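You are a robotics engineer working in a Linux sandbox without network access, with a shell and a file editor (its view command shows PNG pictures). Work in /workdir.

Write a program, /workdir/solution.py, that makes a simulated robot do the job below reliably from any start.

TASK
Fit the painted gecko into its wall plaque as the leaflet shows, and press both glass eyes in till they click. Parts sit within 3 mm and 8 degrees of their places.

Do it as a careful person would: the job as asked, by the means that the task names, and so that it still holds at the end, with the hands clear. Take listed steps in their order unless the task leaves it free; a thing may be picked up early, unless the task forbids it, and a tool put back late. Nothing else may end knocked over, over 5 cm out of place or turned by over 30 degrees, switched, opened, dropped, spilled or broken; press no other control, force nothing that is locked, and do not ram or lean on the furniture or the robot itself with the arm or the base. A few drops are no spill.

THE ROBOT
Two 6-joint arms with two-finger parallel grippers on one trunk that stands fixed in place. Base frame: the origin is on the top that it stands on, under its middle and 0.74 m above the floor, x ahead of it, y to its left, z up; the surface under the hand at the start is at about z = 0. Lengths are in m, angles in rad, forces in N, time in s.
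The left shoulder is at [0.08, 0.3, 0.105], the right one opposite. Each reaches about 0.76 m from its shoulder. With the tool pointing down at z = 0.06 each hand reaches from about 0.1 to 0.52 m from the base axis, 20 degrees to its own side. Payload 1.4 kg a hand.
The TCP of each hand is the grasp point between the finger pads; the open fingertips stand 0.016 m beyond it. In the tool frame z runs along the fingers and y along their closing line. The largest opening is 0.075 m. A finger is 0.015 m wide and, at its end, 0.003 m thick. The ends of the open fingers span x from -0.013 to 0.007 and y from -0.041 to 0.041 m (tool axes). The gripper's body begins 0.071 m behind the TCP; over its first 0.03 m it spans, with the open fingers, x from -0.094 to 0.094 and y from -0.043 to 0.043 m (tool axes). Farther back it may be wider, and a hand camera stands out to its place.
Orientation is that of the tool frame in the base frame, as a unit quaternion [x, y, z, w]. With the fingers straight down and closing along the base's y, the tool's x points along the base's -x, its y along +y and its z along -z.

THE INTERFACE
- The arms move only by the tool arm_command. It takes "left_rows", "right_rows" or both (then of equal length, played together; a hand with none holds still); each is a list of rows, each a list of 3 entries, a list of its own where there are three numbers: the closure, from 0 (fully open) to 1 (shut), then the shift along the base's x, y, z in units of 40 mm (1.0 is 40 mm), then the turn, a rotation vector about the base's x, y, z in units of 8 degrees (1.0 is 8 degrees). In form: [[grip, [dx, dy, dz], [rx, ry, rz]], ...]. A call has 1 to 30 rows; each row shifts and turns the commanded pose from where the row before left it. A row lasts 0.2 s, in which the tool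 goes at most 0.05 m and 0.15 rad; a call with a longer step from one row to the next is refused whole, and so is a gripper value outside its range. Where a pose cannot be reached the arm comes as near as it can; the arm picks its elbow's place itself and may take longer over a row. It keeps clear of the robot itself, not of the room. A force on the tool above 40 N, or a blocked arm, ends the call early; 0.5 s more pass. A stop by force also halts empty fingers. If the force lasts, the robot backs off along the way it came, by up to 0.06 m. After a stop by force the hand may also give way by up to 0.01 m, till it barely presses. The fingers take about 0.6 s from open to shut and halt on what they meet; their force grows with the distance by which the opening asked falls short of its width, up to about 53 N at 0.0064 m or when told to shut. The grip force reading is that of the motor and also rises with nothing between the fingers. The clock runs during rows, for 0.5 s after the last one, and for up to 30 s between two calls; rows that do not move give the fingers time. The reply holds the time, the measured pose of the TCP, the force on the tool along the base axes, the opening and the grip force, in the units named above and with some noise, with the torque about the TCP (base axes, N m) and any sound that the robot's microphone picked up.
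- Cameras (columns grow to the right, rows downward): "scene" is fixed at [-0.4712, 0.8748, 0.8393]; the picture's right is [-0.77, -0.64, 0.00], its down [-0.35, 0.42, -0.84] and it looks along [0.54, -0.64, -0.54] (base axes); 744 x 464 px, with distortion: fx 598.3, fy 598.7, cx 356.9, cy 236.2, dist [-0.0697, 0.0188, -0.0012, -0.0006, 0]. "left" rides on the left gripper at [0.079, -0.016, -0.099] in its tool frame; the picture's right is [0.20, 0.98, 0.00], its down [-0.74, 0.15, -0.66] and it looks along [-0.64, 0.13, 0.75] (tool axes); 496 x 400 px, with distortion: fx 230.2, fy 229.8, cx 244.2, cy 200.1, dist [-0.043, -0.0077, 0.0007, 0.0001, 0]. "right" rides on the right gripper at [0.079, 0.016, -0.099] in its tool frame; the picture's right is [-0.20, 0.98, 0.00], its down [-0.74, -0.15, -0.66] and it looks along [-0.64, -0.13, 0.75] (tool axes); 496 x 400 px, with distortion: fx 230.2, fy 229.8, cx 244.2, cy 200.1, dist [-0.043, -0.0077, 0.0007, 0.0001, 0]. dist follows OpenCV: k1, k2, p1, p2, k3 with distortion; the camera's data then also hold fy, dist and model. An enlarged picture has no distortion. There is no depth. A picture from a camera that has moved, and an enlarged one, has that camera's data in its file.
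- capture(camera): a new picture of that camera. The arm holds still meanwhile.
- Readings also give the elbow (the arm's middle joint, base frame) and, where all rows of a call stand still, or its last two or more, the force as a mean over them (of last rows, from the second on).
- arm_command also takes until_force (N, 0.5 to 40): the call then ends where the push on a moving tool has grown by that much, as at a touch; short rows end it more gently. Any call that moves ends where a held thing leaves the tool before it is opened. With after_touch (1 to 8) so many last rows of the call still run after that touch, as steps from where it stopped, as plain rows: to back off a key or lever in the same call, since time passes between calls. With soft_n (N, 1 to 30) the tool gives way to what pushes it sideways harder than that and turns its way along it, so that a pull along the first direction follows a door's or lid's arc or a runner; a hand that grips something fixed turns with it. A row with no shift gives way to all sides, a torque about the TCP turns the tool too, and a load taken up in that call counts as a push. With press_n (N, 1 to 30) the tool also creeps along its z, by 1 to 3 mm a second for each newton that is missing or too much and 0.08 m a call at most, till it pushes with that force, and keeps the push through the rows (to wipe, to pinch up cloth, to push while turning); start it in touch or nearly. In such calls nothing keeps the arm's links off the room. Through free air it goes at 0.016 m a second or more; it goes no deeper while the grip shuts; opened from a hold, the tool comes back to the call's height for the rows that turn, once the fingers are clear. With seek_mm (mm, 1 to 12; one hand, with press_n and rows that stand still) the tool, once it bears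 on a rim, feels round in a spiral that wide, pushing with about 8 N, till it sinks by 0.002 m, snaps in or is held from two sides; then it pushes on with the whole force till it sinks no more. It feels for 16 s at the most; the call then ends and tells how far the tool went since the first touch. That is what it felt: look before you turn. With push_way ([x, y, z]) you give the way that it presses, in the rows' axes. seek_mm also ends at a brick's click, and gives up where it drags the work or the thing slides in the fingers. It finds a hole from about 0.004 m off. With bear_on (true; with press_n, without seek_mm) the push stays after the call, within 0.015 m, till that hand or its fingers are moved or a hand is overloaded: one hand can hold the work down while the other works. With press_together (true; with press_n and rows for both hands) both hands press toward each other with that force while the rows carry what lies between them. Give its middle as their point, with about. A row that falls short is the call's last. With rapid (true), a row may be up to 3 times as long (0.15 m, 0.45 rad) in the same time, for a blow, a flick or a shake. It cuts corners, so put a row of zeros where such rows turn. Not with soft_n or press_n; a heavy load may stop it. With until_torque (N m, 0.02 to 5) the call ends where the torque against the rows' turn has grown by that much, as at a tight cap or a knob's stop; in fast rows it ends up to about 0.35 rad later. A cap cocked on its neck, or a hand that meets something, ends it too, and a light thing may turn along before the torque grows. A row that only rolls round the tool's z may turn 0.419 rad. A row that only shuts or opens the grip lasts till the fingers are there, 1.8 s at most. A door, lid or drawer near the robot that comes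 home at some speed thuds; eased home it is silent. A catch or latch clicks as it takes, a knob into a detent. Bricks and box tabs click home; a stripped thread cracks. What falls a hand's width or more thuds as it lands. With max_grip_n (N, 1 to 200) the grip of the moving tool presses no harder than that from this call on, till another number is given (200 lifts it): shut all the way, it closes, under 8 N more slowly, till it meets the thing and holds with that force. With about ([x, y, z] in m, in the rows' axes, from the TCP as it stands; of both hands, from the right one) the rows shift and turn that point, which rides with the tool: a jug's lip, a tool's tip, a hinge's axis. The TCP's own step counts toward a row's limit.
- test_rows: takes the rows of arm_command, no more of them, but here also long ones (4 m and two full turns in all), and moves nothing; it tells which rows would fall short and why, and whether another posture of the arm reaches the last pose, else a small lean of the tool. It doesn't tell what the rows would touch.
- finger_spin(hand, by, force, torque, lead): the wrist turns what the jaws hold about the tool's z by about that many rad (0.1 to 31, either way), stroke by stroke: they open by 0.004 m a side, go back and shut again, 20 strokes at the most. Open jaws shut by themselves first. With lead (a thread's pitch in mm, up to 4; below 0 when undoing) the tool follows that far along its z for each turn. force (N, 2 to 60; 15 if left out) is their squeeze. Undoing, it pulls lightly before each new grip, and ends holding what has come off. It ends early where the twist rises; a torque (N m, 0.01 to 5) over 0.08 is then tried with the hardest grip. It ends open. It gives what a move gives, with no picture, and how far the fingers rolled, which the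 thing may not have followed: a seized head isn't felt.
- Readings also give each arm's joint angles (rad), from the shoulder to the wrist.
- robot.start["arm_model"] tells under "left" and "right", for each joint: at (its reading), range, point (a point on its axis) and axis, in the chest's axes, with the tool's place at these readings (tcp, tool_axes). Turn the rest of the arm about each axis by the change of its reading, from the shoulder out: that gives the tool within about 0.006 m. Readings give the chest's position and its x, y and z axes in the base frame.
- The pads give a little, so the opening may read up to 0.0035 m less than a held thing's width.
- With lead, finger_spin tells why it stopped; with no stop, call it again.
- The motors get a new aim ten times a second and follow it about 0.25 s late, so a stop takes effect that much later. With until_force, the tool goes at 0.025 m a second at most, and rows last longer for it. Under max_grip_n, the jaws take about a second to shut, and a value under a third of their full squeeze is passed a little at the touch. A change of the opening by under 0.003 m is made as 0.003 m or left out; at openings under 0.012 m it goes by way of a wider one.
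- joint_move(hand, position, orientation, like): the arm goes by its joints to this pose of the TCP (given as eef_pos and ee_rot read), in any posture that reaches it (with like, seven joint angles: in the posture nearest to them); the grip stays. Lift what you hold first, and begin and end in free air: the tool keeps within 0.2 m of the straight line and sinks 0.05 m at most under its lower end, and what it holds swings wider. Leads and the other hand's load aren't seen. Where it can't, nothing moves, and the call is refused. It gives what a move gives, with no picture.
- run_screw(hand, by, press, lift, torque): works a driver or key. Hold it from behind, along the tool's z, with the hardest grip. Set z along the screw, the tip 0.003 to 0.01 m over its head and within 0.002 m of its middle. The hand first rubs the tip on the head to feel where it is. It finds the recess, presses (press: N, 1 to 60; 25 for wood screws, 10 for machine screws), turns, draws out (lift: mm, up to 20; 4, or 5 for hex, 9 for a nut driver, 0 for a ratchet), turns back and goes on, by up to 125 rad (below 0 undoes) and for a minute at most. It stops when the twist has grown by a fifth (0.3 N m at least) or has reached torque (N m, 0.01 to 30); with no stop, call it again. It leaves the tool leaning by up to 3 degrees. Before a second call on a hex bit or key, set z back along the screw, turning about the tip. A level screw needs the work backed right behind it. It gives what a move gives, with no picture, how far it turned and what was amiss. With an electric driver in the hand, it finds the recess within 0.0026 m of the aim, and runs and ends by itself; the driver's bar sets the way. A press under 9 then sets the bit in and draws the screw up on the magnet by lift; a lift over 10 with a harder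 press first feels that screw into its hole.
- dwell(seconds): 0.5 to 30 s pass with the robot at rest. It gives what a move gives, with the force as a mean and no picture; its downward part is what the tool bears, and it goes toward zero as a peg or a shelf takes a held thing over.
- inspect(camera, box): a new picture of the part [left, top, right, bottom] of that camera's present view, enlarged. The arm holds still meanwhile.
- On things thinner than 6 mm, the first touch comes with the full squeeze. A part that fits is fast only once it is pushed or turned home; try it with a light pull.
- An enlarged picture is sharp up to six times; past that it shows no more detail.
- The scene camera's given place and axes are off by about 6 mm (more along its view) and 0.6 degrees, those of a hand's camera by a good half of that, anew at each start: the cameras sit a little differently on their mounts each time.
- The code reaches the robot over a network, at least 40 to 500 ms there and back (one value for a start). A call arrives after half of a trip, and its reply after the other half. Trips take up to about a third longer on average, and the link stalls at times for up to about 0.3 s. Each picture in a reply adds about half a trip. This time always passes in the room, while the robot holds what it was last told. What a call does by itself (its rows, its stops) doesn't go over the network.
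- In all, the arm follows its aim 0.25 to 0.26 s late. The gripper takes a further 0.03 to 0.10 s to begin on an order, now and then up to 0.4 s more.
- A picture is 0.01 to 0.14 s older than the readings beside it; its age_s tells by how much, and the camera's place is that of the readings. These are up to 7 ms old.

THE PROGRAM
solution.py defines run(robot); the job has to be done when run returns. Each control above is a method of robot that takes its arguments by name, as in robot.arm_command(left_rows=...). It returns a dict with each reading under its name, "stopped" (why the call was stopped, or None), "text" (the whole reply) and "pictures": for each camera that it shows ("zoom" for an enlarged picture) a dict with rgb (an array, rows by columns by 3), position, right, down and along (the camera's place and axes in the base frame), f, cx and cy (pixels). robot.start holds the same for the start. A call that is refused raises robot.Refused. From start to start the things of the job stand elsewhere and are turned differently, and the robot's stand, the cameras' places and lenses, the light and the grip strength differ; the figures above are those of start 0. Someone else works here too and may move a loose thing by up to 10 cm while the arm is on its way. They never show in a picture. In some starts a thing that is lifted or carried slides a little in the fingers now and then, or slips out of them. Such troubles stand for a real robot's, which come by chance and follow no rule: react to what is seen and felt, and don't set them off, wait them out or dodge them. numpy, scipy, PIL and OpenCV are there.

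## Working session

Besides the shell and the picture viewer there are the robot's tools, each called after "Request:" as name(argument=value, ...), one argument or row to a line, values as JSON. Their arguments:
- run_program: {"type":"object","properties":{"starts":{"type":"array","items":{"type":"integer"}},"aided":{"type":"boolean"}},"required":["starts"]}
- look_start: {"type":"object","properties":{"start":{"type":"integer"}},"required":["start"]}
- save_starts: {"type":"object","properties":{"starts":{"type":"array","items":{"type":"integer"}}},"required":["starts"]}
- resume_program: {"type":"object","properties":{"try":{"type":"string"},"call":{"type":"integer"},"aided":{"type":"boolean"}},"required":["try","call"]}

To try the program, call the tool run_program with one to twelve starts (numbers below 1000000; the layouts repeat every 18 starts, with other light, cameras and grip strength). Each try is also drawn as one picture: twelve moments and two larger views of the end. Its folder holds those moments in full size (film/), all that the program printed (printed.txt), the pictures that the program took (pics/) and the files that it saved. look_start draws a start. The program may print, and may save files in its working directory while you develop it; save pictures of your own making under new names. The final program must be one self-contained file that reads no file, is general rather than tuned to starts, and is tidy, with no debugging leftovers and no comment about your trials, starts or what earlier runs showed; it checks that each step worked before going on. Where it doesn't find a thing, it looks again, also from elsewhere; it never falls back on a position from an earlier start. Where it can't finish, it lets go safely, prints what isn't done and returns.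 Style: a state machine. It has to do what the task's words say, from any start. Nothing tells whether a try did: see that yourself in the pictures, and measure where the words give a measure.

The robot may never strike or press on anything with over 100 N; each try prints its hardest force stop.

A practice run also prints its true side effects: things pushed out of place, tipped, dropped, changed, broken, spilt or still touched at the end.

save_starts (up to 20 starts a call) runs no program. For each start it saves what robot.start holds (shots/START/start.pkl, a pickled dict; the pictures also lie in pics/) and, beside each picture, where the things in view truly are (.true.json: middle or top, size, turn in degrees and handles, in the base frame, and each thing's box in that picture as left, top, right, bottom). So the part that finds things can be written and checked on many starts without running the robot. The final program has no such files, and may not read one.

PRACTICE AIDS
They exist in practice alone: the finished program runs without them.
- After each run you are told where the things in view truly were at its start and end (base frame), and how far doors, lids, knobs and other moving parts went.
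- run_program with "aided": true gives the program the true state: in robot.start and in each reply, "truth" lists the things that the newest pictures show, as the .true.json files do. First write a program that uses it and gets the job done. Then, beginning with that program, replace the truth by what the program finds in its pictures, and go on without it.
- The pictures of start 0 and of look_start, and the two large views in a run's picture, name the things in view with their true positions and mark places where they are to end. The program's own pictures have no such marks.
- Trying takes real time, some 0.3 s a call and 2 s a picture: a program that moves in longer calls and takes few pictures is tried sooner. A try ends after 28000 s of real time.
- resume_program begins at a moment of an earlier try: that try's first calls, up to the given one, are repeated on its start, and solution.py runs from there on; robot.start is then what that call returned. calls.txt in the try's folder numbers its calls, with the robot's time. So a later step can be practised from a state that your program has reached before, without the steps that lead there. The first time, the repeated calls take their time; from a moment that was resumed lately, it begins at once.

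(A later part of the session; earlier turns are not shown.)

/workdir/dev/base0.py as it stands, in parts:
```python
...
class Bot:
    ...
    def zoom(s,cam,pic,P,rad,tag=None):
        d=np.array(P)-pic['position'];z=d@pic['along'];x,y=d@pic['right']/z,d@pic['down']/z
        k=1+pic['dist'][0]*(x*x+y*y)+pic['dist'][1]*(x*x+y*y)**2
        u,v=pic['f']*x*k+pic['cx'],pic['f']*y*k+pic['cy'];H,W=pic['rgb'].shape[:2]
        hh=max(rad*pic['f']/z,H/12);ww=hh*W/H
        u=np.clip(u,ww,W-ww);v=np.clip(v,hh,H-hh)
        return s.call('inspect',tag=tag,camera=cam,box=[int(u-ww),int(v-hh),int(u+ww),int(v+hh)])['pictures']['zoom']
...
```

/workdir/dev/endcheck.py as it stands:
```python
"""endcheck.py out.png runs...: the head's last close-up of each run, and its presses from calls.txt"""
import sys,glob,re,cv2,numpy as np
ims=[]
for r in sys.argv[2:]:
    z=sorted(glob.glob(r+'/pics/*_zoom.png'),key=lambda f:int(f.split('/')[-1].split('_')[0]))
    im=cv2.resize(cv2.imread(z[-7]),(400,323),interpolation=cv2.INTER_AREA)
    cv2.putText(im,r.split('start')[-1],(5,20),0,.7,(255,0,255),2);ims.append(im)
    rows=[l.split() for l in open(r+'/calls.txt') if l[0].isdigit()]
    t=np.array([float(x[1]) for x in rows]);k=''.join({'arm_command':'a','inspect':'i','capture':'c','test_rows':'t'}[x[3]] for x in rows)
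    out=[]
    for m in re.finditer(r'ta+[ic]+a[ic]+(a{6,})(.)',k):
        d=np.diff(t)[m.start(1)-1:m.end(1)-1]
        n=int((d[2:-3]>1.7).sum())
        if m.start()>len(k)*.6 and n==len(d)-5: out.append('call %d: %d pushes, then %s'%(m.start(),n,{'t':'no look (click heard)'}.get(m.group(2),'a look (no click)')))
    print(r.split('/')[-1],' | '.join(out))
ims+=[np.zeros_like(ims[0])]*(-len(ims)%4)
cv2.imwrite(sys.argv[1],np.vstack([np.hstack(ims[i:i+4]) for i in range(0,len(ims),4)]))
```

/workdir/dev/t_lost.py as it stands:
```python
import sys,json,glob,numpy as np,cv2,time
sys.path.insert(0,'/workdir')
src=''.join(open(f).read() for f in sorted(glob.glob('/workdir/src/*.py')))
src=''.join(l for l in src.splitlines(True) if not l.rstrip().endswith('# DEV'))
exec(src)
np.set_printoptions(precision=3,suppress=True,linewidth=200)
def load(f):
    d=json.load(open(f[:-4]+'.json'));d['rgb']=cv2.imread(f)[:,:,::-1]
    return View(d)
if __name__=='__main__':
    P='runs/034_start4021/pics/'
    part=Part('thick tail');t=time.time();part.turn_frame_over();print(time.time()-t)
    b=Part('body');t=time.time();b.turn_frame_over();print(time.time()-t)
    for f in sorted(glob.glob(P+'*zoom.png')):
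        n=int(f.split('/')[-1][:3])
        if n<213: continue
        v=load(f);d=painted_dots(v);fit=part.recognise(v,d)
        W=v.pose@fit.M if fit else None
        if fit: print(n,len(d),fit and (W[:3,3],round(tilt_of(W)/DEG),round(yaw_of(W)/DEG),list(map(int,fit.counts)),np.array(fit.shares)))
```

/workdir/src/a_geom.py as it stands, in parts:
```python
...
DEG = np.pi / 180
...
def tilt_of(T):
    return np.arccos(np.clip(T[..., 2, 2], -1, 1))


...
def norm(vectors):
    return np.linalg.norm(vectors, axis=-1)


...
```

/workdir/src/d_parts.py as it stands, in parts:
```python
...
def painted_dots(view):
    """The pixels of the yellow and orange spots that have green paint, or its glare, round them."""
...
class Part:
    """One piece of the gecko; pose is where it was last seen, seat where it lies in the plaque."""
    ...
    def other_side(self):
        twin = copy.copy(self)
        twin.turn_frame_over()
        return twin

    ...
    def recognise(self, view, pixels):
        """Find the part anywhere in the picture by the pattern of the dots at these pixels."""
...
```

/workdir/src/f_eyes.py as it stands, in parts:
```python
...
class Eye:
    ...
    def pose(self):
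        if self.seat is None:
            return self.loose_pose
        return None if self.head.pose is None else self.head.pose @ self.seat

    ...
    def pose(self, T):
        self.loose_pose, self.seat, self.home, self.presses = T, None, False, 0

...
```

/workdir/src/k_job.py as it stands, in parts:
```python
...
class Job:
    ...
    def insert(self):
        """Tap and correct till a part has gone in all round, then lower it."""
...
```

```bash
cd /workdir && python3 dev/endcheck.py v/a.png runs/040_* ; cat > dev/t_6013.py <<'E'
import sys
sys.path.insert(0,'/workdir/dev')
from t_lost import *
f0=Part('curled tail');f0.pose=pose();b0=f0.other_side()
for f in sorted(glob.glob(sys.argv[1]+'/pics/*zoom.png')):
    n=int(f.split('/')[-1][:3])
    v=load(f);d=painted_dots(v)
    for p in (f0,b0):
        fit=p.recognise(v,d)
        if fit:
            W=v.pose@fit.M
            if np.linalg.norm(W[:2,3]-(0.283,-0.098))>0.02: print(n,'face',p.face,W[:3,3],'tilt',round(tilt_of(W)/DEG),'normal',W[:3,2],'cam',v.pose[:3,3],np.array(fit.shares),flush=True)
E
OMP_NUM_THREADS=1 python3 dev/t_6013.py runs/040_start6013; ls runs/040_start6013/pics | grep png | tr '\n' ' ' | cut -c1-2200
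```

```text
040_start6012 call 403: 3 pushes, then no look (click heard) | call 449: 5 pushes, then no look (click heard)
040_start6013 call 451: 5 pushes, then a look (no click) | call 467: 5 pushes, then no look (click heard) | call 529: 4 pushes, then no look (click heard)
040_start6014 call 398: 6 pushes, then no look (click heard) | call 446: 3 pushes, then no look (click heard)
040_start6015 call 477: 4 pushes, then no look (click heard) | call 528: 4 pushes, then no look (click heard)
040_start6016 call 432: 3 pushes, then no look (click heard) | call 579: 4 pushes, then no look (click heard)
040_start6017 call 364: 3 pushes, then no look (click heard) | call 411: 3 pushes, then no look (click heard)
040_start6018 call 398: 4 pushes, then no look (click heard) | call 446: 4 pushes, then no look (click heard)
040_start6019 call 402: 1 pushes, then a look (no click) | call 517: 4 pushes, then no look (click heard) | call 567: 3 pushes, then no look (click heard)
040_start6020 call 481: 4 pushes, then no look (click heard) | call 552: 3 pushes, then no look (click heard)
58 face 1 [0.16  0.191 0.013] tilt 15 normal [-0.26   0.008  0.966] cam [0.178 0.084 0.131] [1. 1.]
222 face 1 [0.176 0.19  0.015] tilt 14 normal [-0.247  0.023  0.969] cam [-0.001  0.151  0.154] [0.847 0.903]
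238 face 1 [0.175 0.19  0.015] tilt 14 normal [-0.246  0.022  0.969] cam [0.001 0.152 0.154] [0.875 0.903]
248 face 1 [0.175 0.19  0.016] tilt 14 normal [-0.246  0.026  0.969] cam [0.    0.152 0.153] [0.861 0.903]
283 face 1 [0.195 0.091 0.008] tilt 4 normal [-0.034  0.067  0.997] cam [0.203 0.059 0.195] [0.764 1.   ]
286 face 1 [0.191 0.09  0.005] tilt 2 normal [0.005 0.033 0.999] cam [0.285 0.041 0.169] [1. 1.]
289 face 1 [0.19  0.092 0.005] tilt 2 normal [0.004 0.031 0.999] cam [0.264 0.047 0.148] [1. 1.]
000_left.png 000_right.png 000_scene.png 001_scene.png 002_zoom.png 004_zoom.png 007_scene.png 008_scene.png 012_right.png 015_right.png 019_right.png 022_right.png 026_right.png 029_right.png 036_left.png 039_left.png 043_left.png 046_left.png 049_left.png 053_left.png 057_left.png 058_zoom.png 059_zoom.png 060_zoom.png 061_zoom.png 062_zoom.png 063_zoom.png 067_left.png 073_right.png 074_zoom.png 075_zoom.png 076_zoom.png 078_zoom.png 081_right.png 082_zoom.png 083_zoom.png 084_zoom.png 085_zoom.png 092_zoom.png 095_zoom.png 102_zoom.png 106_zoom.png 108_zoom.png 110_zoom.png 112_zoom.png 120_zoom.png 123_zoom.png 125_zoom.png 137_zoom.png 140_zoom.png 143_zoom.png 145_zoom.png 147_zoom.png 154_zoom.png 160_zoom.png 162_zoom.png 171_zoom.png 175_zoom.png 185_zoom.png 188_zoom.png 191_zoom.png 196_zoom.png 199_zoom.png 202_zoom.png 204_zoom.png 206_zoom.png 208_zoom.png 215_zoom.png 218_zoom.png 221_right.png 222_zoom.png 234_zoom.png 237_right.png 238_zoom.png 241_zoom.png 244_zoom.png 247_right.png 248_zoom.png 252_zoom.png 254_zoom.png 258_zoom.png 261_zoom.png 269_zoom.png 274_zoom.png 283_zoom.png 286_zoom.png 289_zoom.png 295_zoom.png 298_zoom.png 300_zoom.png 302_zoom.png 305_zoom.png 311_zoom.png 317_zoom.png 319_zoom.png 324_zoom.png 327_zoom.png 329_zoom.png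 331_zoom.png 333_zoom.png 340_zoom.png 345_zoom.png 347_zoom.png 354_zoom.png 357_zoom.png 359_zoom.png 361_zoom.png 363_zoom.png 365_zoom.png 372_zoom.png 375_zoom.png 377_zoom.png 385_zoom.png 388_zoom.png 390_zoom.png 393_zoom.png 395_zoom.png 401_zoom.png 406_zoom.png 408_zoom.png 415_zoom.png 418_zoom.png 427_zoom.png 430_zoom.png 432_zoom.png 438_zoom.png 441_zoom.png 443_zoom.png 446_zoom.png 448_zoom.png 450_zoom.png 452_zoom.png 454_zoom.png 456_zoom.png 462_zoom.png 465_zoom.png 468_zoom.png 474_zoom.png 477_zoom.png 479_zoom.png 484_zoom.png 486_zoom.png 489_zoom.png 491_zoom.png 497_zoom.png 500_zoom.png 502_zoom.png 514_zoom.png 517_zoom.png 519_zoom.png 532_zoom.png 535_zoom.png 540_zoom.png 543_zoom.png 545_zoom.png 550_zoom.png 552_zoom.png 557_zoom.png 560_zoom.png 565_zoom.png 567_zoom.png 569_zoom.png 571_zoom.png 578_zoom.png 581_zoom.png 583_zoom.png 596_zoom.png 597_zoom.png 
```

View /workdir/v/a.png

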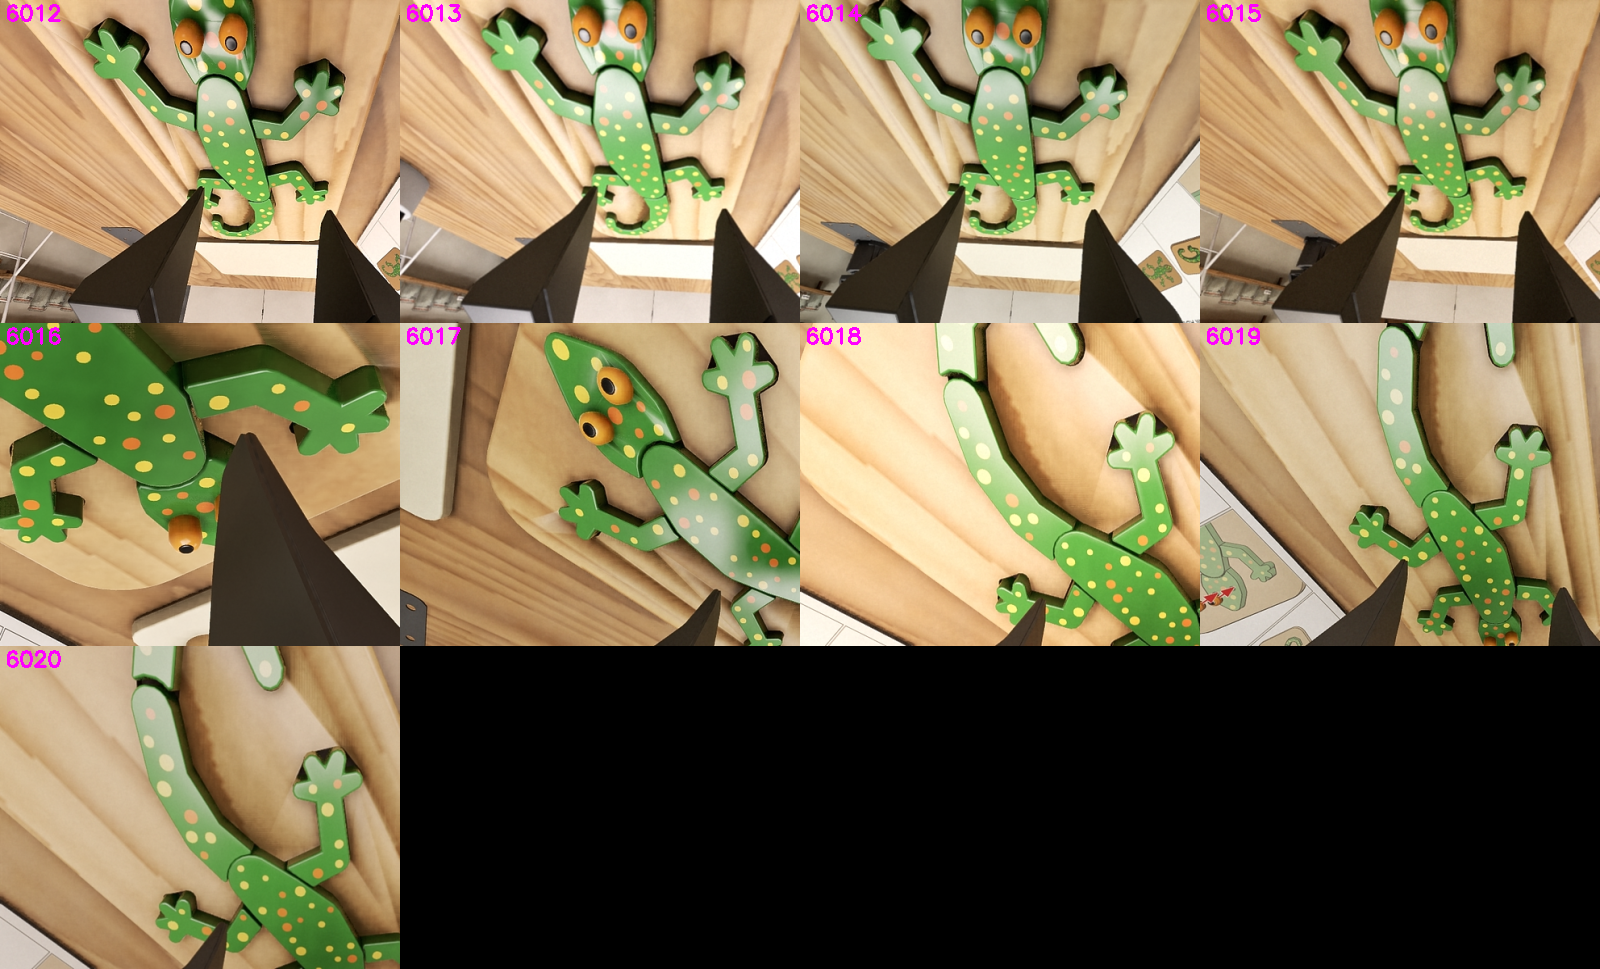

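```bash
cd /workdir && md5sum solution.py bak/11/solution_final.py && wc -l solution.py && ls runs | tail -5
```

```text
ca5d5fb45f737b00017e91a94326f09e  solution.py
ca5d5fb45f737b00017e91a94326f09e  bak/11/solution_final.py
2662 solution.py
040_start6016
040_start6017
040_start6018
040_start6019
040_start6020
```

Request:
run_program(
  starts=[6021,6022,6023,6024,6025,6026,6027,6028,6029],
)

```text
start 6021: the program ran to its end; ended at 877 s after 594 calls; force stops 0; side effects: none; picture: runs/041_start6021/film.png
truly, at the start (base frame, m): gecko plaque middle [0.329, -0.064, 0.008], turned -88.0 degrees; gecko body middle [0.461, 0.309, 0.013], turned -87.0 degrees; gecko head middle [0.468, -0.394, 0.012], turned -150.0 degrees; thick tail piece middle [0.178, -0.206, 0.008], turned 82.0 degrees; curled tail piece middle [0.322, 0.384, 0.008], turned 37.0 degrees; right front leg middle [0.392, -0.487, 0.008], turned 63.0 degrees; left front leg middle [0.335, 0.204, 0.018], turned -105.0 degrees; right hind leg middle [0.146, 0.141, 0.008], turned 88.0 degrees; left hind leg middle [0.303, -0.306, 0.018], turned -60.0 degrees; glass eye middle [0.41, 0.225, 0.021], turned -90.0 degrees; glass eye middle [0.454, 0.1, 0.006], turned -77.0 degrees; left gecko board middle [0.31, 0.245, 0.009], turned -90.0 degrees; right gecko board middle [0.31, -0.345, 0.005], turned -90.0 degrees; gecko leaflet middle [0.564, -0.063, 0.133], turned -89.0 degrees
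truly, at the end (base frame, m): gecko plaque middle [0.329, -0.064, 0.008], turned -88.0 degrees; gecko body middle [0.325, -0.034, 0.018], turned -88.0 degrees; thick tail piece middle [0.334, -0.129, 0.018], turned -88.0 degrees; curled tail piece middle [0.295, -0.162, 0.018], turned -88.0 degrees; right front leg middle [0.373, 0.006, 0.018], turned -88.0 degrees; left front leg middle [0.284, 0.022, 0.018], turned -88.0 degrees; right hind leg middle [0.377, -0.072, 0.018], turned -87.0 degrees; left hind leg middle [0.289, -0.085, 0.018], turned -88.0 degrees; glass eye middle [0.322, 0.046, 0.029], turned 60.0 degrees; glass eye middle [0.343, 0.047, 0.029], turned 119.0 degrees; right gecko board middle [0.31, -0.345, 0.005], turned -90.0 degrees; left gecko board middle [0.31, 0.245, 0.009], turned -90.0 degrees
Looking for the head.
The eye is set on its socket.
The eye has clicked home.
The eye is set on its socket.
The eye has clicked home.
Done: both eyes are home, and every part sits within 1.2 mm and 1.0 degrees of its place.

start 6022: the program ran to its end; ended at 547 s after 461 calls; force stops 0; side effects: none; picture: runs/041_start6022/film.png
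truly, at the start (base frame, m): gecko plaque middle [0.378, 0.103, 0.008], turned -87.0 degrees; gecko body middle [0.326, 0.518, 0.015], turned 129.0 degrees; gecko head middle [0.489, -0.258, 0.018], turned -154.0 degrees; thick tail piece middle [0.231, -0.243, 0.018], turned -124.0 degrees; curled tail piece middle [0.305, 0.339, 0.018], turned -76.0 degrees; right front leg middle [0.222, -0.116, 0.016], turned -116.0 degrees; left front leg middle [0.385, 0.354, 0.018], turned -105.0 degrees; right hind leg middle [0.191, 0.226, 0.008], turned 78.0 degrees; left hind leg middle [0.353, -0.156, 0.018], turned -60.0 degrees; glass eye middle [0.133, 0.212, 0.006], turned -139.0 degrees; left gecko board middle [0.36, 0.395, 0.009], turned -90.0 degrees; right gecko board middle [0.36, -0.195, 0.005], turned -90.0 degrees; gecko leaflet middle [0.627, 0.128, 0.133], turned -89.0 degrees
truly, at the end (base frame, m): gecko plaque middle [0.378, 0.103, 0.008], turned -87.0 degrees; gecko body middle [0.375, 0.133, 0.018], turned -88.0 degrees; gecko head middle [0.378, 0.215, 0.018], turned -86.0 degrees; thick tail piece middle [0.385, 0.037, 0.018], turned -87.0 degrees; curled tail piece middle [0.347, 0.004, 0.018], turned -87.0 degrees; right front leg middle [0.42, 0.173, 0.018], turned -86.0 degrees; left front leg middle [0.332, 0.187, 0.018], turned -86.0 degrees; right hind leg middle [0.428, 0.094, 0.018], turned -87.0 degrees; left hind leg middle [0.339, 0.08, 0.018], turned -86.0 degrees; glass eye middle [0.39, 0.215, 0.029], turned -107.0 degrees; glass eye middle [0.369, 0.214, 0.029], turned -162.0 degrees; left gecko board middle [0.36, 0.395, 0.009], turned -90.0 degrees
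The eye is set on its socket.
The eye has clicked home.
The eye is set on its socket.
The eye has clicked home.
Done: both eyes are home, and every part sits within 1.0 mm and 1.1 degrees of its place.

start 6023: the program ran to its end; ended at 700 s after 556 calls; force stops 0; side effects: none; picture: runs/041_start6023/film.png
truly, at the start (base frame, m): gecko plaque middle [0.377, 0.042, 0.008], turned -92.0 degrees; gecko body middle [0.443, 0.434, 0.018], turned -45.0 degrees; gecko head middle [0.244, -0.269, 0.018], turned 93.0 degrees; thick tail piece middle [0.251, -0.343, 0.018], turned 5.0 degrees; curled tail piece middle [0.553, 0.349, 0.008], turned -26.0 degrees; right front leg middle [0.511, -0.274, 0.013], turned -72.0 degrees; left front leg middle [0.385, 0.304, 0.018], turned -105.0 degrees; right hind leg middle [0.262, 0.431, 0.018], turned -63.0 degrees; left hind leg middle [0.353, -0.206, 0.018], turned -60.0 degrees; glass eye middle [0.46, 0.325, 0.021], turned -90.0 degrees; glass eye middle [0.481, 0.584, 0.006], turned -43.0 degrees; left gecko board middle [0.36, 0.345, 0.009], turned -90.0 degrees; right gecko board middle [0.36, -0.245, 0.005], turned -90.0 degrees; gecko leaflet middle [0.637, 0.043, 0.133], turned -90.0 degrees
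truly, at the end (base frame, m): gecko plaque middle [0.377, 0.042, 0.008], turned -92.0 degrees; gecko body middle [0.376, 0.073, 0.018], turned -92.0 degrees; gecko head middle [0.387, 0.154, 0.018], turned -91.0 degrees; thick tail piece middle [0.378, -0.023, 0.018], turned -92.0 degrees; curled tail piece middle [0.338, -0.054, 0.018], turned -92.0 degrees; right front leg middle [0.425, 0.109, 0.018], turned -92.0 degrees; left front leg middle [0.338, 0.131, 0.018], turned -92.0 degrees; right hind leg middle [0.425, 0.03, 0.018], turned -92.0 degrees; left hind leg middle [0.336, 0.024, 0.018], turned -92.0 degrees; left gecko board middle [0.36, 0.345, 0.009], turned -90.0 degrees
The eye is set on its socket.
The eye has clicked home.
The eye is set on its socket.
The eye has clicked home.
Done: both eyes are home, and every part sits within 1.1 mm and 0.8 degrees of its place.

start 6024: the program ran to its end; ended at 586 s after 472 calls; force stops 0; side effects: none; picture: runs/041_start6024/film.png
truly, at the start (base frame, m): gecko plaque middle [0.375, 0.037, 0.008], turned -89.0 degrees; gecko body middle [0.409, 0.44, 0.018], turned -16.0 degrees; gecko head middle [0.197, -0.089, 0.008], turned 71.0 degrees; thick tail piece middle [0.242, -0.188, 0.018], turned -63.0 degrees; curled tail piece middle [0.222, 0.13, 0.008], turned 115.0 degrees; right front leg middle [0.455, -0.391, 0.008], turned 14.0 degrees; left front leg middle [0.355, 0.302, 0.018], turned -112.0 degrees; right hind leg middle [0.256, 0.48, 0.014], turned -145.0 degrees; left hind leg middle [0.353, -0.206, 0.018], turned -60.0 degrees; glass eye middle [0.432, 0.314, 0.021], turned -97.0 degrees; glass eye middle [0.276, 0.312, 0.016], turned 86.0 degrees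; right gecko board middle [0.36, -0.245, 0.005], turned -90.0 degrees; left gecko board middle [0.335, 0.345, 0.009], turned -97.0 degrees; gecko leaflet middle [0.625, 0.04, 0.133], turned -88.0 degrees
truly, at the end (base frame, m): gecko plaque middle [0.375, 0.037, 0.008], turned -89.0 degrees; gecko body middle [0.373, 0.068, 0.018], turned -90.0 degrees; gecko head middle [0.38, 0.149, 0.018], turned -89.0 degrees; thick tail piece middle [0.379, -0.029, 0.018], turned -89.0 degrees; curled tail piece middle [0.34, -0.061, 0.018], turned -90.0 degrees; right front leg middle [0.421, 0.105, 0.018], turned -89.0 degrees; left front leg middle [0.332, 0.124, 0.018], turned -89.0 degrees; right hind leg middle [0.424, 0.028, 0.018], turned -89.0 degrees; left hind leg middle [0.335, 0.018, 0.018], turned -89.0 degrees; glass eye middle [0.392, 0.149, 0.029], turned 60.0 degrees; glass eye middle [0.371, 0.149, 0.029], turned -171.0 degrees; left gecko board middle [0.335, 0.346, 0.009], turned -97.0 degrees; right gecko board middle [0.36, -0.245, 0.005], turned -90.0 degrees
The eye is set on its socket.
The eye has clicked home.
The eye is set on its socket.
The eye has clicked home.
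Done: both eyes are home, and every part sits within 1.0 mm and 1.2 degrees of its place.

start 6025: the program ran to its end; ended at 681 s after 584 calls; force stops 0; side effects: none; picture: runs/041_start6025/film.png
truly, at the start (base frame, m): gecko plaque middle [0.379, 0.053, 0.008], turned -90.0 degrees; gecko body middle [0.326, 0.499, 0.008], turned -178.0 degrees; gecko head middle [0.238, -0.201, 0.018], turned 6.0 degrees; thick tail piece middle [0.339, -0.318, 0.018], turned -33.0 degrees; curled tail piece middle [0.202, 0.149, 0.008], turned -136.0 degrees; right front leg middle [0.219, -0.121, 0.008], turned -117.0 degrees; left front leg middle [0.379, 0.301, 0.018], turned -107.0 degrees; right hind leg middle [0.381, 0.387, 0.018], turned -173.0 degrees; left hind leg middle [0.353, -0.206, 0.018], turned -60.0 degrees; glass eye middle [0.455, 0.319, 0.021], turned -92.0 degrees; glass eye middle [0.616, 0.409, 0.006], turned 177.0 degrees; right gecko board middle [0.36, -0.245, 0.005], turned -90.0 degrees; left gecko board middle [0.356, 0.343, 0.009], turned -92.0 degrees; gecko leaflet middle [0.621, 0.031, 0.133], turned -92.0 degrees
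truly, at the end (base frame, m): gecko plaque middle [0.379, 0.053, 0.008], turned -90.0 degrees; gecko body middle [0.377, 0.084, 0.018], turned -90.0 degrees; gecko head middle [0.385, 0.164, 0.018], turned -90.0 degrees; thick tail piece middle [0.383, -0.013, 0.018], turned -89.0 degrees; curled tail piece middle [0.342, -0.045, 0.018], turned -89.0 degrees; right front leg middle [0.425, 0.121, 0.018], turned -89.0 degrees; left front leg middle [0.337, 0.14, 0.018], turned -90.0 degrees; right hind leg middle [0.427, 0.043, 0.018], turned -90.0 degrees; left hind leg middle [0.338, 0.033, 0.018], turned -90.0 degrees; glass eye middle [0.397, 0.164, 0.029], turned -114.0 degrees; glass eye middle [0.376, 0.164, 0.029], turned -152.0 degrees; left gecko board middle [0.356, 0.343, 0.009], turned -92.0 degrees
The body has slipped out of the fingers.
Looking for the body.
The eye is set on its socket.
The eye has clicked home.
The eye is set on its socket.
The eye has clicked home.
Done: both eyes are home, and every part sits within 1.0 mm and 0.6 degrees of its place.

start 6026: the program ran to its end; ended at 604 s after 510 calls; force stops 0; side effects: none; picture: runs/041_start6026/film.png
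truly, at the start (base frame, m): gecko plaque middle [0.364, 0.063, 0.008], turned -92.0 degrees; gecko body middle [0.386, 0.428, 0.018], turned -32.0 degrees; gecko head middle [0.193, -0.112, 0.008], turned -114.0 degrees; thick tail piece middle [0.305, -0.342, 0.018], turned -7.0 degrees; curled tail piece middle [0.206, 0.465, 0.008], turned -66.0 degrees; right front leg middle [0.492, -0.35, 0.014], turned -175.0 degrees; left front leg middle [0.385, 0.304, 0.018], turned -105.0 degrees; right hind leg middle [0.197, 0.291, 0.008], turned -36.0 degrees; left hind leg middle [0.339, -0.206, 0.018], turned -59.0 degrees; glass eye middle [0.46, 0.325, 0.021], turned -90.0 degrees; glass eye middle [0.174, 0.403, 0.006], turned -93.0 degrees; left gecko board middle [0.36, 0.345, 0.009], turned -90.0 degrees; right gecko board middle [0.347, -0.245, 0.005], turned -89.0 degrees; gecko leaflet middle [0.619, 0.035, 0.133], turned -90.0 degrees
truly, at the end (base frame, m): gecko plaque middle [0.364, 0.063, 0.008], turned -92.0 degrees; gecko body middle [0.363, 0.094, 0.018], turned -93.0 degrees; gecko head middle [0.374, 0.174, 0.018], turned -92.0 degrees; thick tail piece middle [0.365, -0.003, 0.018], turned -91.0 degrees; curled tail piece middle [0.323, -0.033, 0.018], turned -92.0 degrees; right front leg middle [0.412, 0.129, 0.018], turned -92.0 degrees; left front leg middle [0.326, 0.151, 0.018], turned -92.0 degrees; right hind leg middle [0.413, 0.05, 0.018], turned -92.0 degrees; left hind leg middle [0.323, 0.045, 0.018], turned -92.0 degrees; glass eye middle [0.386, 0.173, 0.029], turned -87.0 degrees; glass eye middle [0.365, 0.174, 0.029], turned -164.0 degrees; left gecko board middle [0.36, 0.345, 0.009], turned -90.0 degrees; right gecko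 board middle [0.347, -0.245, 0.005], turned -89.0 degrees
The eye is set on its socket.
The eye has clicked home.
The eye is set on its socket.
The eye has clicked home.
Done: both eyes are home, and every part sits within 1.2 mm and 1.0 degrees of its place.

start 6027: the program ran to its end; ended at 663 s after 477 calls; force stops 0; side effects: none; picture: runs/041_start6027/film.png
truly, at the start (base frame, m): gecko plaque middle [0.373, -0.046, 0.008], turned -87.0 degrees; gecko body middle [0.383, 0.36, 0.017], turned 106.0 degrees; gecko head middle [0.224, -0.423, 0.018], turned 129.0 degrees; thick tail piece middle [0.205, -0.15, 0.008], turned 5.0 degrees; curled tail piece middle [0.182, 0.128, 0.008], turned -9.0 degrees; right front leg middle [0.429, -0.284, 0.018], turned 39.0 degrees; left front leg middle [0.385, 0.204, 0.018], turned -105.0 degrees; right hind leg middle [0.507, 0.295, 0.015], turned 138.0 degrees; left hind leg middle [0.34, -0.301, 0.018], turned -64.0 degrees; glass eye middle [0.46, 0.225, 0.021], turned -90.0 degrees; glass eye middle [0.318, 0.334, 0.016], turned 4.0 degrees; left gecko board middle [0.36, 0.245, 0.009], turned -90.0 degrees; right gecko board middle [0.345, -0.341, 0.005], turned -94.0 degrees; gecko leaflet middle [0.618, -0.044, 0.133], turned -94.0 degrees
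truly, at the end (base frame, m): gecko plaque middle [0.373, -0.046, 0.008], turned -87.0 degrees; gecko body middle [0.37, -0.016, 0.018], turned -87.0 degrees; gecko head middle [0.374, 0.066, 0.018], turned -87.0 degrees; thick tail piece middle [0.38, -0.112, 0.018], turned -87.0 degrees; curled tail piece middle [0.342, -0.146, 0.018], turned -87.0 degrees; right front leg middle [0.415, 0.024, 0.018], turned -87.0 degrees; left front leg middle [0.327, 0.038, 0.018], turned -87.0 degrees; right hind leg middle [0.423, -0.054, 0.018], turned -87.0 degrees; left hind leg middle [0.333, -0.069, 0.018], turned -87.0 degrees; glass eye middle [0.386, 0.066, 0.029], turned 55.0 degrees; right gecko board middle [0.345, -0.341, 0.005], turned -94.0 degrees
Looking for the right hind leg.
The eye is set on its socket.
The eye has clicked home.
The eye is set on its socket.
The eye has clicked home.
Done: both eyes are home, and every part sits within 1.3 mm and 0.6 degrees of its place.

start 6028: the program ran to its end; ended at 634 s after 530 calls; force stops 0; side effects: none; picture: runs/041_start6028/film.png
truly, at the start (base frame, m): gecko plaque middle [0.327, -0.005, 0.008], turned -88.0 degrees; gecko body middle [0.46, 0.364, 0.014], turned 65.0 degrees; gecko head middle [0.149, -0.129, 0.008], turned 41.0 degrees; thick tail piece middle [0.173, -0.312, 0.015], turned 102.0 degrees; curled tail piece middle [0.186, 0.145, 0.008], turned -1.0 degrees; right front leg middle [0.416, -0.227, 0.018], turned 108.0 degrees; left front leg middle [0.335, 0.254, 0.018], turned -105.0 degrees; right hind leg middle [0.286, 0.385, 0.018], turned -20.0 degrees; left hind leg middle [0.303, -0.256, 0.018], turned -60.0 degrees; glass eye middle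 [0.41, 0.275, 0.021], turned -90.0 degrees; glass eye middle [0.281, 0.231, 0.016], turned 26.0 degrees; left gecko board middle [0.31, 0.295, 0.009], turned -90.0 degrees; right gecko board middle [0.31, -0.295, 0.005], turned -90.0 degrees; gecko leaflet middle [0.569, 0.027, 0.133], turned -92.0 degrees
truly, at the end (base frame, m): gecko plaque middle [0.327, -0.005, 0.008], turned -88.0 degrees; gecko body middle [0.325, 0.025, 0.018], turned -88.0 degrees; gecko head middle [0.331, 0.106, 0.018], turned -89.0 degrees; thick tail piece middle [0.332, -0.071, 0.018], turned -88.0 degrees; curled tail piece middle [0.294, -0.104, 0.018], turned -88.0 degrees; right front leg middle [0.371, 0.064, 0.018], turned -88.0 degrees; left front leg middle [0.283, 0.08, 0.018], turned -88.0 degrees; right hind leg middle [0.376, -0.014, 0.018], turned -89.0 degrees; left hind leg middle [0.287, -0.026, 0.018], turned -88.0 degrees; glass eye middle [0.321, 0.105, 0.029], turned 71.0 degrees; glass eye middle [0.342, 0.106, 0.029], turned 159.0 degrees; right gecko board middle [0.31, -0.295, 0.005], turned -90.0 degrees; left gecko board middle [0.31, 0.295, 0.009], turned -90.0 degrees
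Looking for the thick tail.
The eye is set on its socket.
The eye has clicked home.
The eye is set on its socket.
The eye has clicked home.
Done: both eyes are home, and every part sits within 0.9 mm and 0.8 degrees of its place.

start 6029: the program ran to its end; ended at 604 s after 485 calls; force stops 0; side effects: none; picture: runs/041_start6029/film.png
truly, at the start (base frame, m): gecko plaque middle [0.32, 0.05, 0.008], turned -90.0 degrees; gecko body middle [0.5, 0.336, 0.008], turned 131.0 degrees; gecko head middle [0.476, -0.316, 0.008], turned 46.0 degrees; thick tail piece middle [0.132, 0.009, 0.008], turned 106.0 degrees; curled tail piece middle [0.151, 0.215, 0.008], turned -72.0 degrees; right front leg middle [0.395, -0.353, 0.017], turned -79.0 degrees; left front leg middle [0.335, 0.304, 0.018], turned -105.0 degrees; right hind leg middle [0.351, 0.42, 0.018], turned 48.0 degrees; left hind leg middle [0.303, -0.206, 0.018], turned -60.0 degrees; glass eye middle [0.41, 0.325, 0.021], turned -90.0 degrees; glass eye middle [0.177, 0.126, 0.006], turned 45.0 degrees; left gecko board middle [0.31, 0.345, 0.009], turned -90.0 degrees; right gecko board middle [0.31, -0.245, 0.005], turned -90.0 degrees; gecko leaflet middle [0.566, 0.044, 0.133], turned -89.0 degrees
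truly, at the end (base frame, m): gecko plaque middle [0.32, 0.05, 0.008], turned -90.0 degrees; gecko body middle [0.319, 0.08, 0.018], turned -90.0 degrees; gecko head middle [0.327, 0.162, 0.018], turned -89.0 degrees; thick tail piece middle [0.324, -0.015, 0.018], turned -89.0 degrees; curled tail piece middle [0.284, -0.048, 0.018], turned -90.0 degrees; right front leg middle [0.365, 0.117, 0.018], turned -90.0 degrees; left front leg middle [0.279, 0.137, 0.018], turned -90.0 degrees; right hind leg middle [0.368, 0.04, 0.018], turned -90.0 degrees; left hind leg middle [0.279, 0.031, 0.018], turned -90.0 degrees; glass eye middle [0.339, 0.162, 0.029], turned 94.0 degrees; glass eye middle [0.318, 0.161, 0.029], turned -170.0 degrees; left gecko board middle [0.31, 0.345, 0.009], turned -90.0 degrees; right gecko board middle [0.31, -0.245, 0.005], turned -90.0 degrees
The eye is set on its socket.
The eye has clicked home.
The eye is set on its socket.
The eye has clicked home.
Done: both eyes are home, and every part sits within 1.1 mm and 1.3 degrees of its place.
```

```bash
cd /workdir && cat dev/endcheck.py; python3 dev/endcheck.py v/a.png runs/041_start6021 runs/041_start6023 runs/041_start6027 runs/041_start6025; ls runs/041_start6023 runs/041_start6023/film; ls runs/041_start6023/pics | tail -8
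```

```text
"""endcheck.py out.png runs...: the head's last close-up of each run, and its presses from calls.txt"""
import sys,glob,re,cv2,numpy as np
ims=[]
for r in sys.argv[2:]:
    z=sorted(glob.glob(r+'/pics/*_zoom.png'),key=lambda f:int(f.split('/')[-1].split('_')[0]))
    im=cv2.resize(cv2.imread(z[-7]),(400,323),interpolation=cv2.INTER_AREA)
    cv2.putText(im,r.split('start')[-1],(5,20),0,.7,(255,0,255),2);ims.append(im)
    rows=[l.split() for l in open(r+'/calls.txt') if l[0].isdigit()]
    t=np.array([float(x[1]) for x in rows]);k=''.join({'arm_command':'a','inspect':'i','capture':'c','test_rows':'t'}[x[3]] for x in rows)
    out=[]
    for m in re.finditer(r'ta+[ic]+a[ic]+(a{6,})(.)',k):
        d=np.diff(t)[m.start(1)-1:m.end(1)-1]
        n=int((d[2:-3]>1.7).sum())
        if m.start()>len(k)*.6 and n==len(d)-5: out.append('call %d: %d pushes, then %s'%(m.start(),n,{'t':'no look (click heard)'}.get(m.group(2),'a look (no click)')))
    print(r.split('/')[-1],' | '.join(out))
ims+=[np.zeros_like(ims[0])]*(-len(ims)%4)
cv2.imwrite(sys.argv[1],np.vstack([np.hstack(ims[i:i+4]) for i in range(0,len(ims),4)]))
041_start6021 call 498: 4 pushes, then no look (click heard) | call 568: 4 pushes, then no look (click heard)
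041_start6023 call 465: 5 pushes, then no look (click heard) | call 529: 4 pushes, then no look (click heard)
041_start6027 call 405: 3 pushes, then no look (click heard) | call 452: 3 pushes, then no look (click heard)
041_start6025 call 505: 3 pushes, then no look (click heard)
runs/041_start6023:
calls.txt
film
film.png
pics
printed.txt
solution.py

runs/041_start6023/film:
00_0s.png
01_21s.png
02_58s.png
03_92s.png
04_119s.png
05_170s.png
06_212s.png
07_298s.png
08_413s.png
09_513s.png
10_601s.png
11_700s.png
600_zoom.json
600_zoom.png
601_zoom.json
601_zoom.png
602_zoom.json
602_zoom.png
603_zoom.json
603_zoom.png
```

View /workdir/v/a.png

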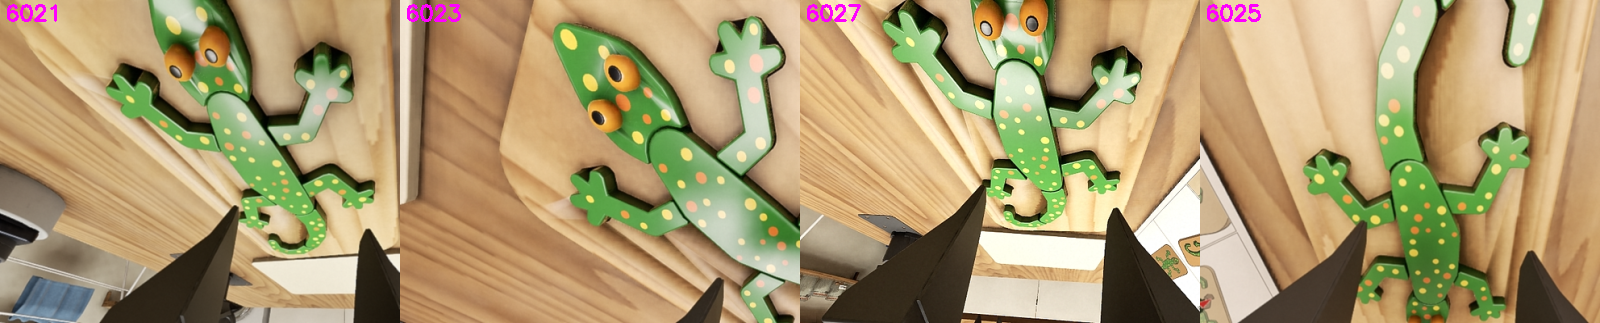

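View /workdir/runs/041_start6023/film.png

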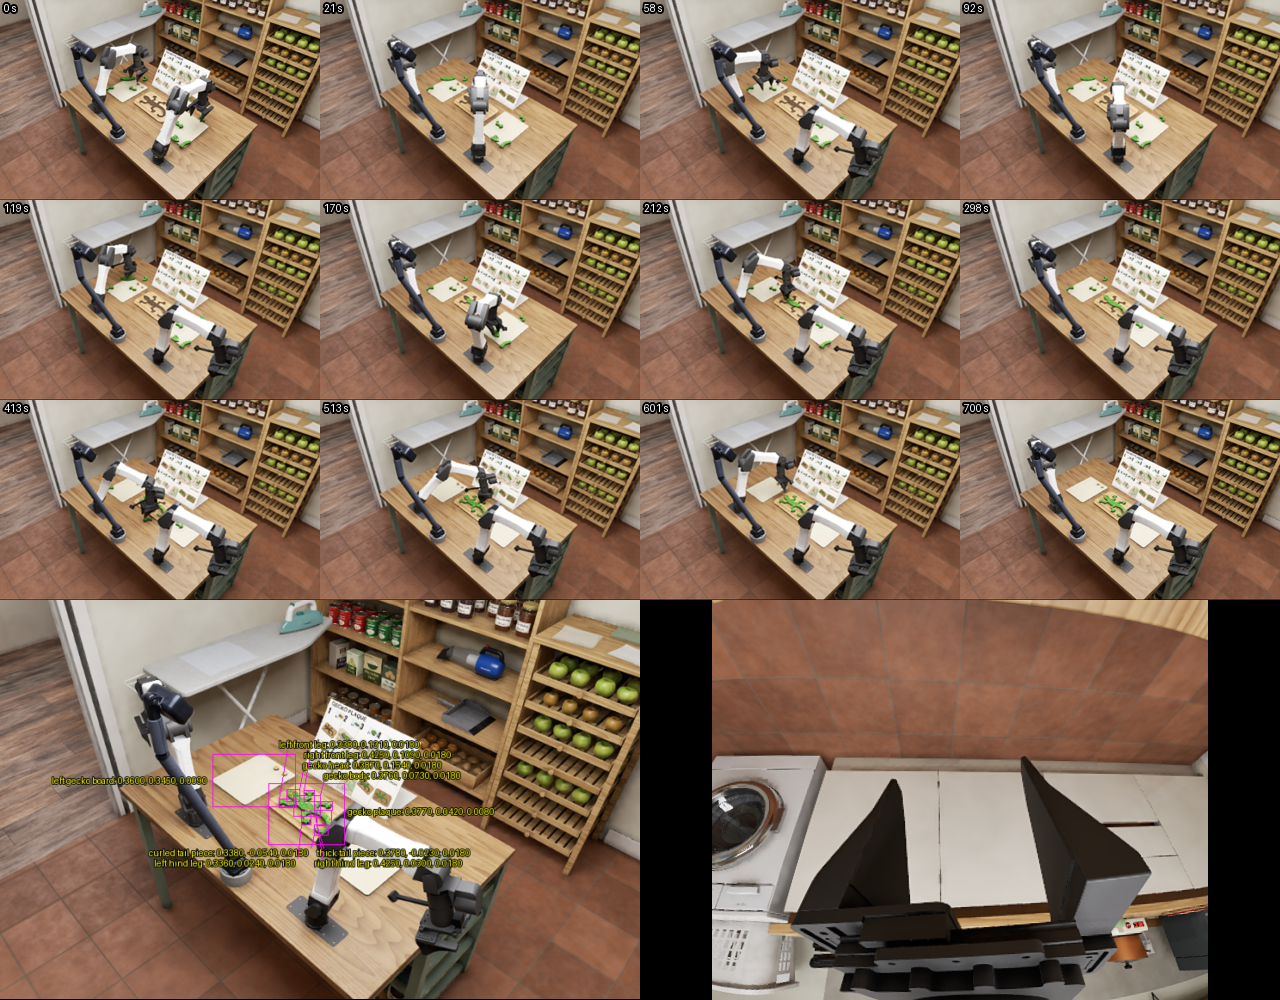

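```bash
cd /workdir && python3 - <<'E'
import cv2,numpy as np
a=cv2.imread('runs/041_start6023/film/00_0s.png');b=cv2.imread('runs/041_start6023/film/10_601s.png');c=cv2.imread('runs/041_start6023/film/11_700s.png')
print(a.shape)
h,w=a.shape[:2]
f=lambda im:cv2.resize(im[int(h*.33):int(h*.66),int(w*.3):int(w*.58)],None,fx=4.2,fy=4.2,interpolation=cv2.INTER_CUBIC)
cv2.imwrite('v/b.png',np.hstack([f(a),f(c)]))
E
md5sum solution.py runs/041_start6029/solution.py runs/040_start6012/solution.py
grep -nE "open\(|pickle|np\.load|imread|imwrite|truth|\.json|TODO|debug|trial|start [0-9]" solution.py | head; grep -nE "^(import|from) " solution.py; python3 -m py_compile solution.py && echo ok
cat runs/04[01]_*/printed.txt | sort | uniq -c | sort -rn | grep -v "Done:"
```

```text
(400, 640, 3)
ca5d5fb45f737b00017e91a94326f09e  solution.py
ca5d5fb45f737b00017e91a94326f09e  runs/041_start6029/solution.py
ca5d5fb45f737b00017e91a94326f09e  runs/040_start6012/solution.py
3:import copy
4:import itertools
5:import re
6:from collections import Counter
7:from dataclasses import dataclass
8:from enum import Enum, auto
9:from functools import cached_property
11:import cv2
12:import numpy as np
13:from scipy import ndimage
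14:from scipy.optimize import least_squares
15:from scipy.spatial import KDTree
16:from scipy.spatial.transform import Rotation
ok
     36 The eye is set on its socket.
     36 The eye has clicked home.
      3 Looking for the curled tail.
      2 Looking for the thick tail.
      2 Looking for the right hind leg.
      1 The eye has not gone in yet.
      1 The eye has not clicked yet.
      1 The body has slipped out of the fingers.
      1 Looking for the left front leg.
      1 Looking for the head.
      1 Looking for the body.
```

View /workdir/v/b.png

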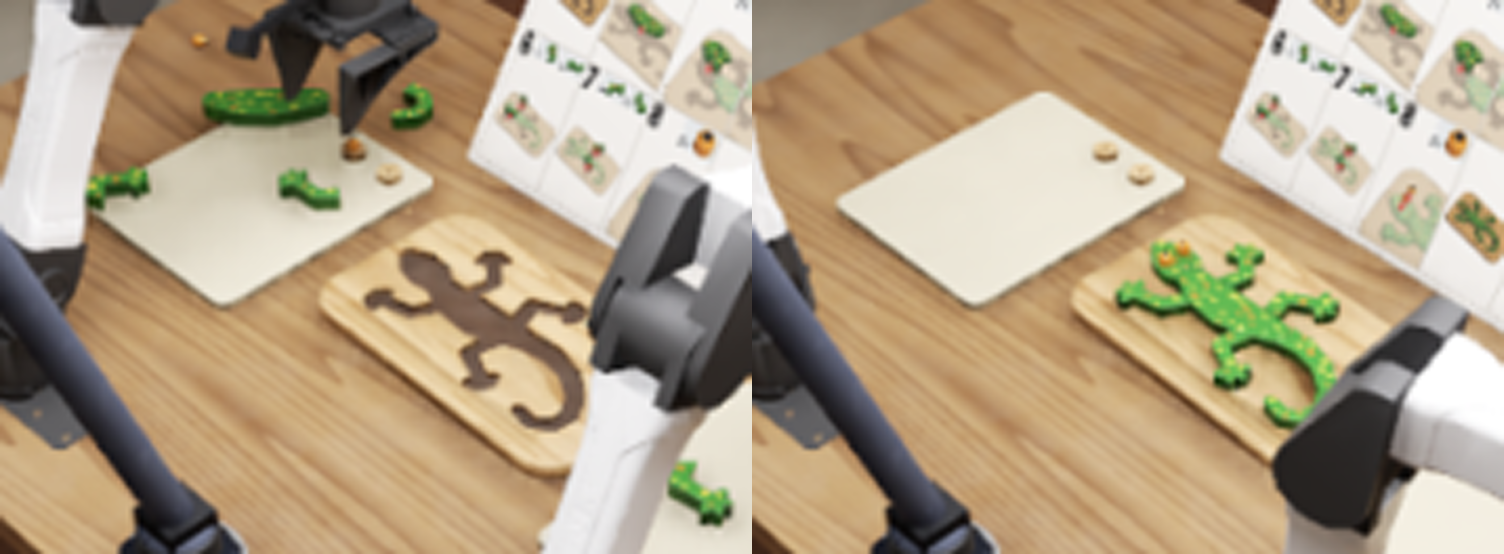

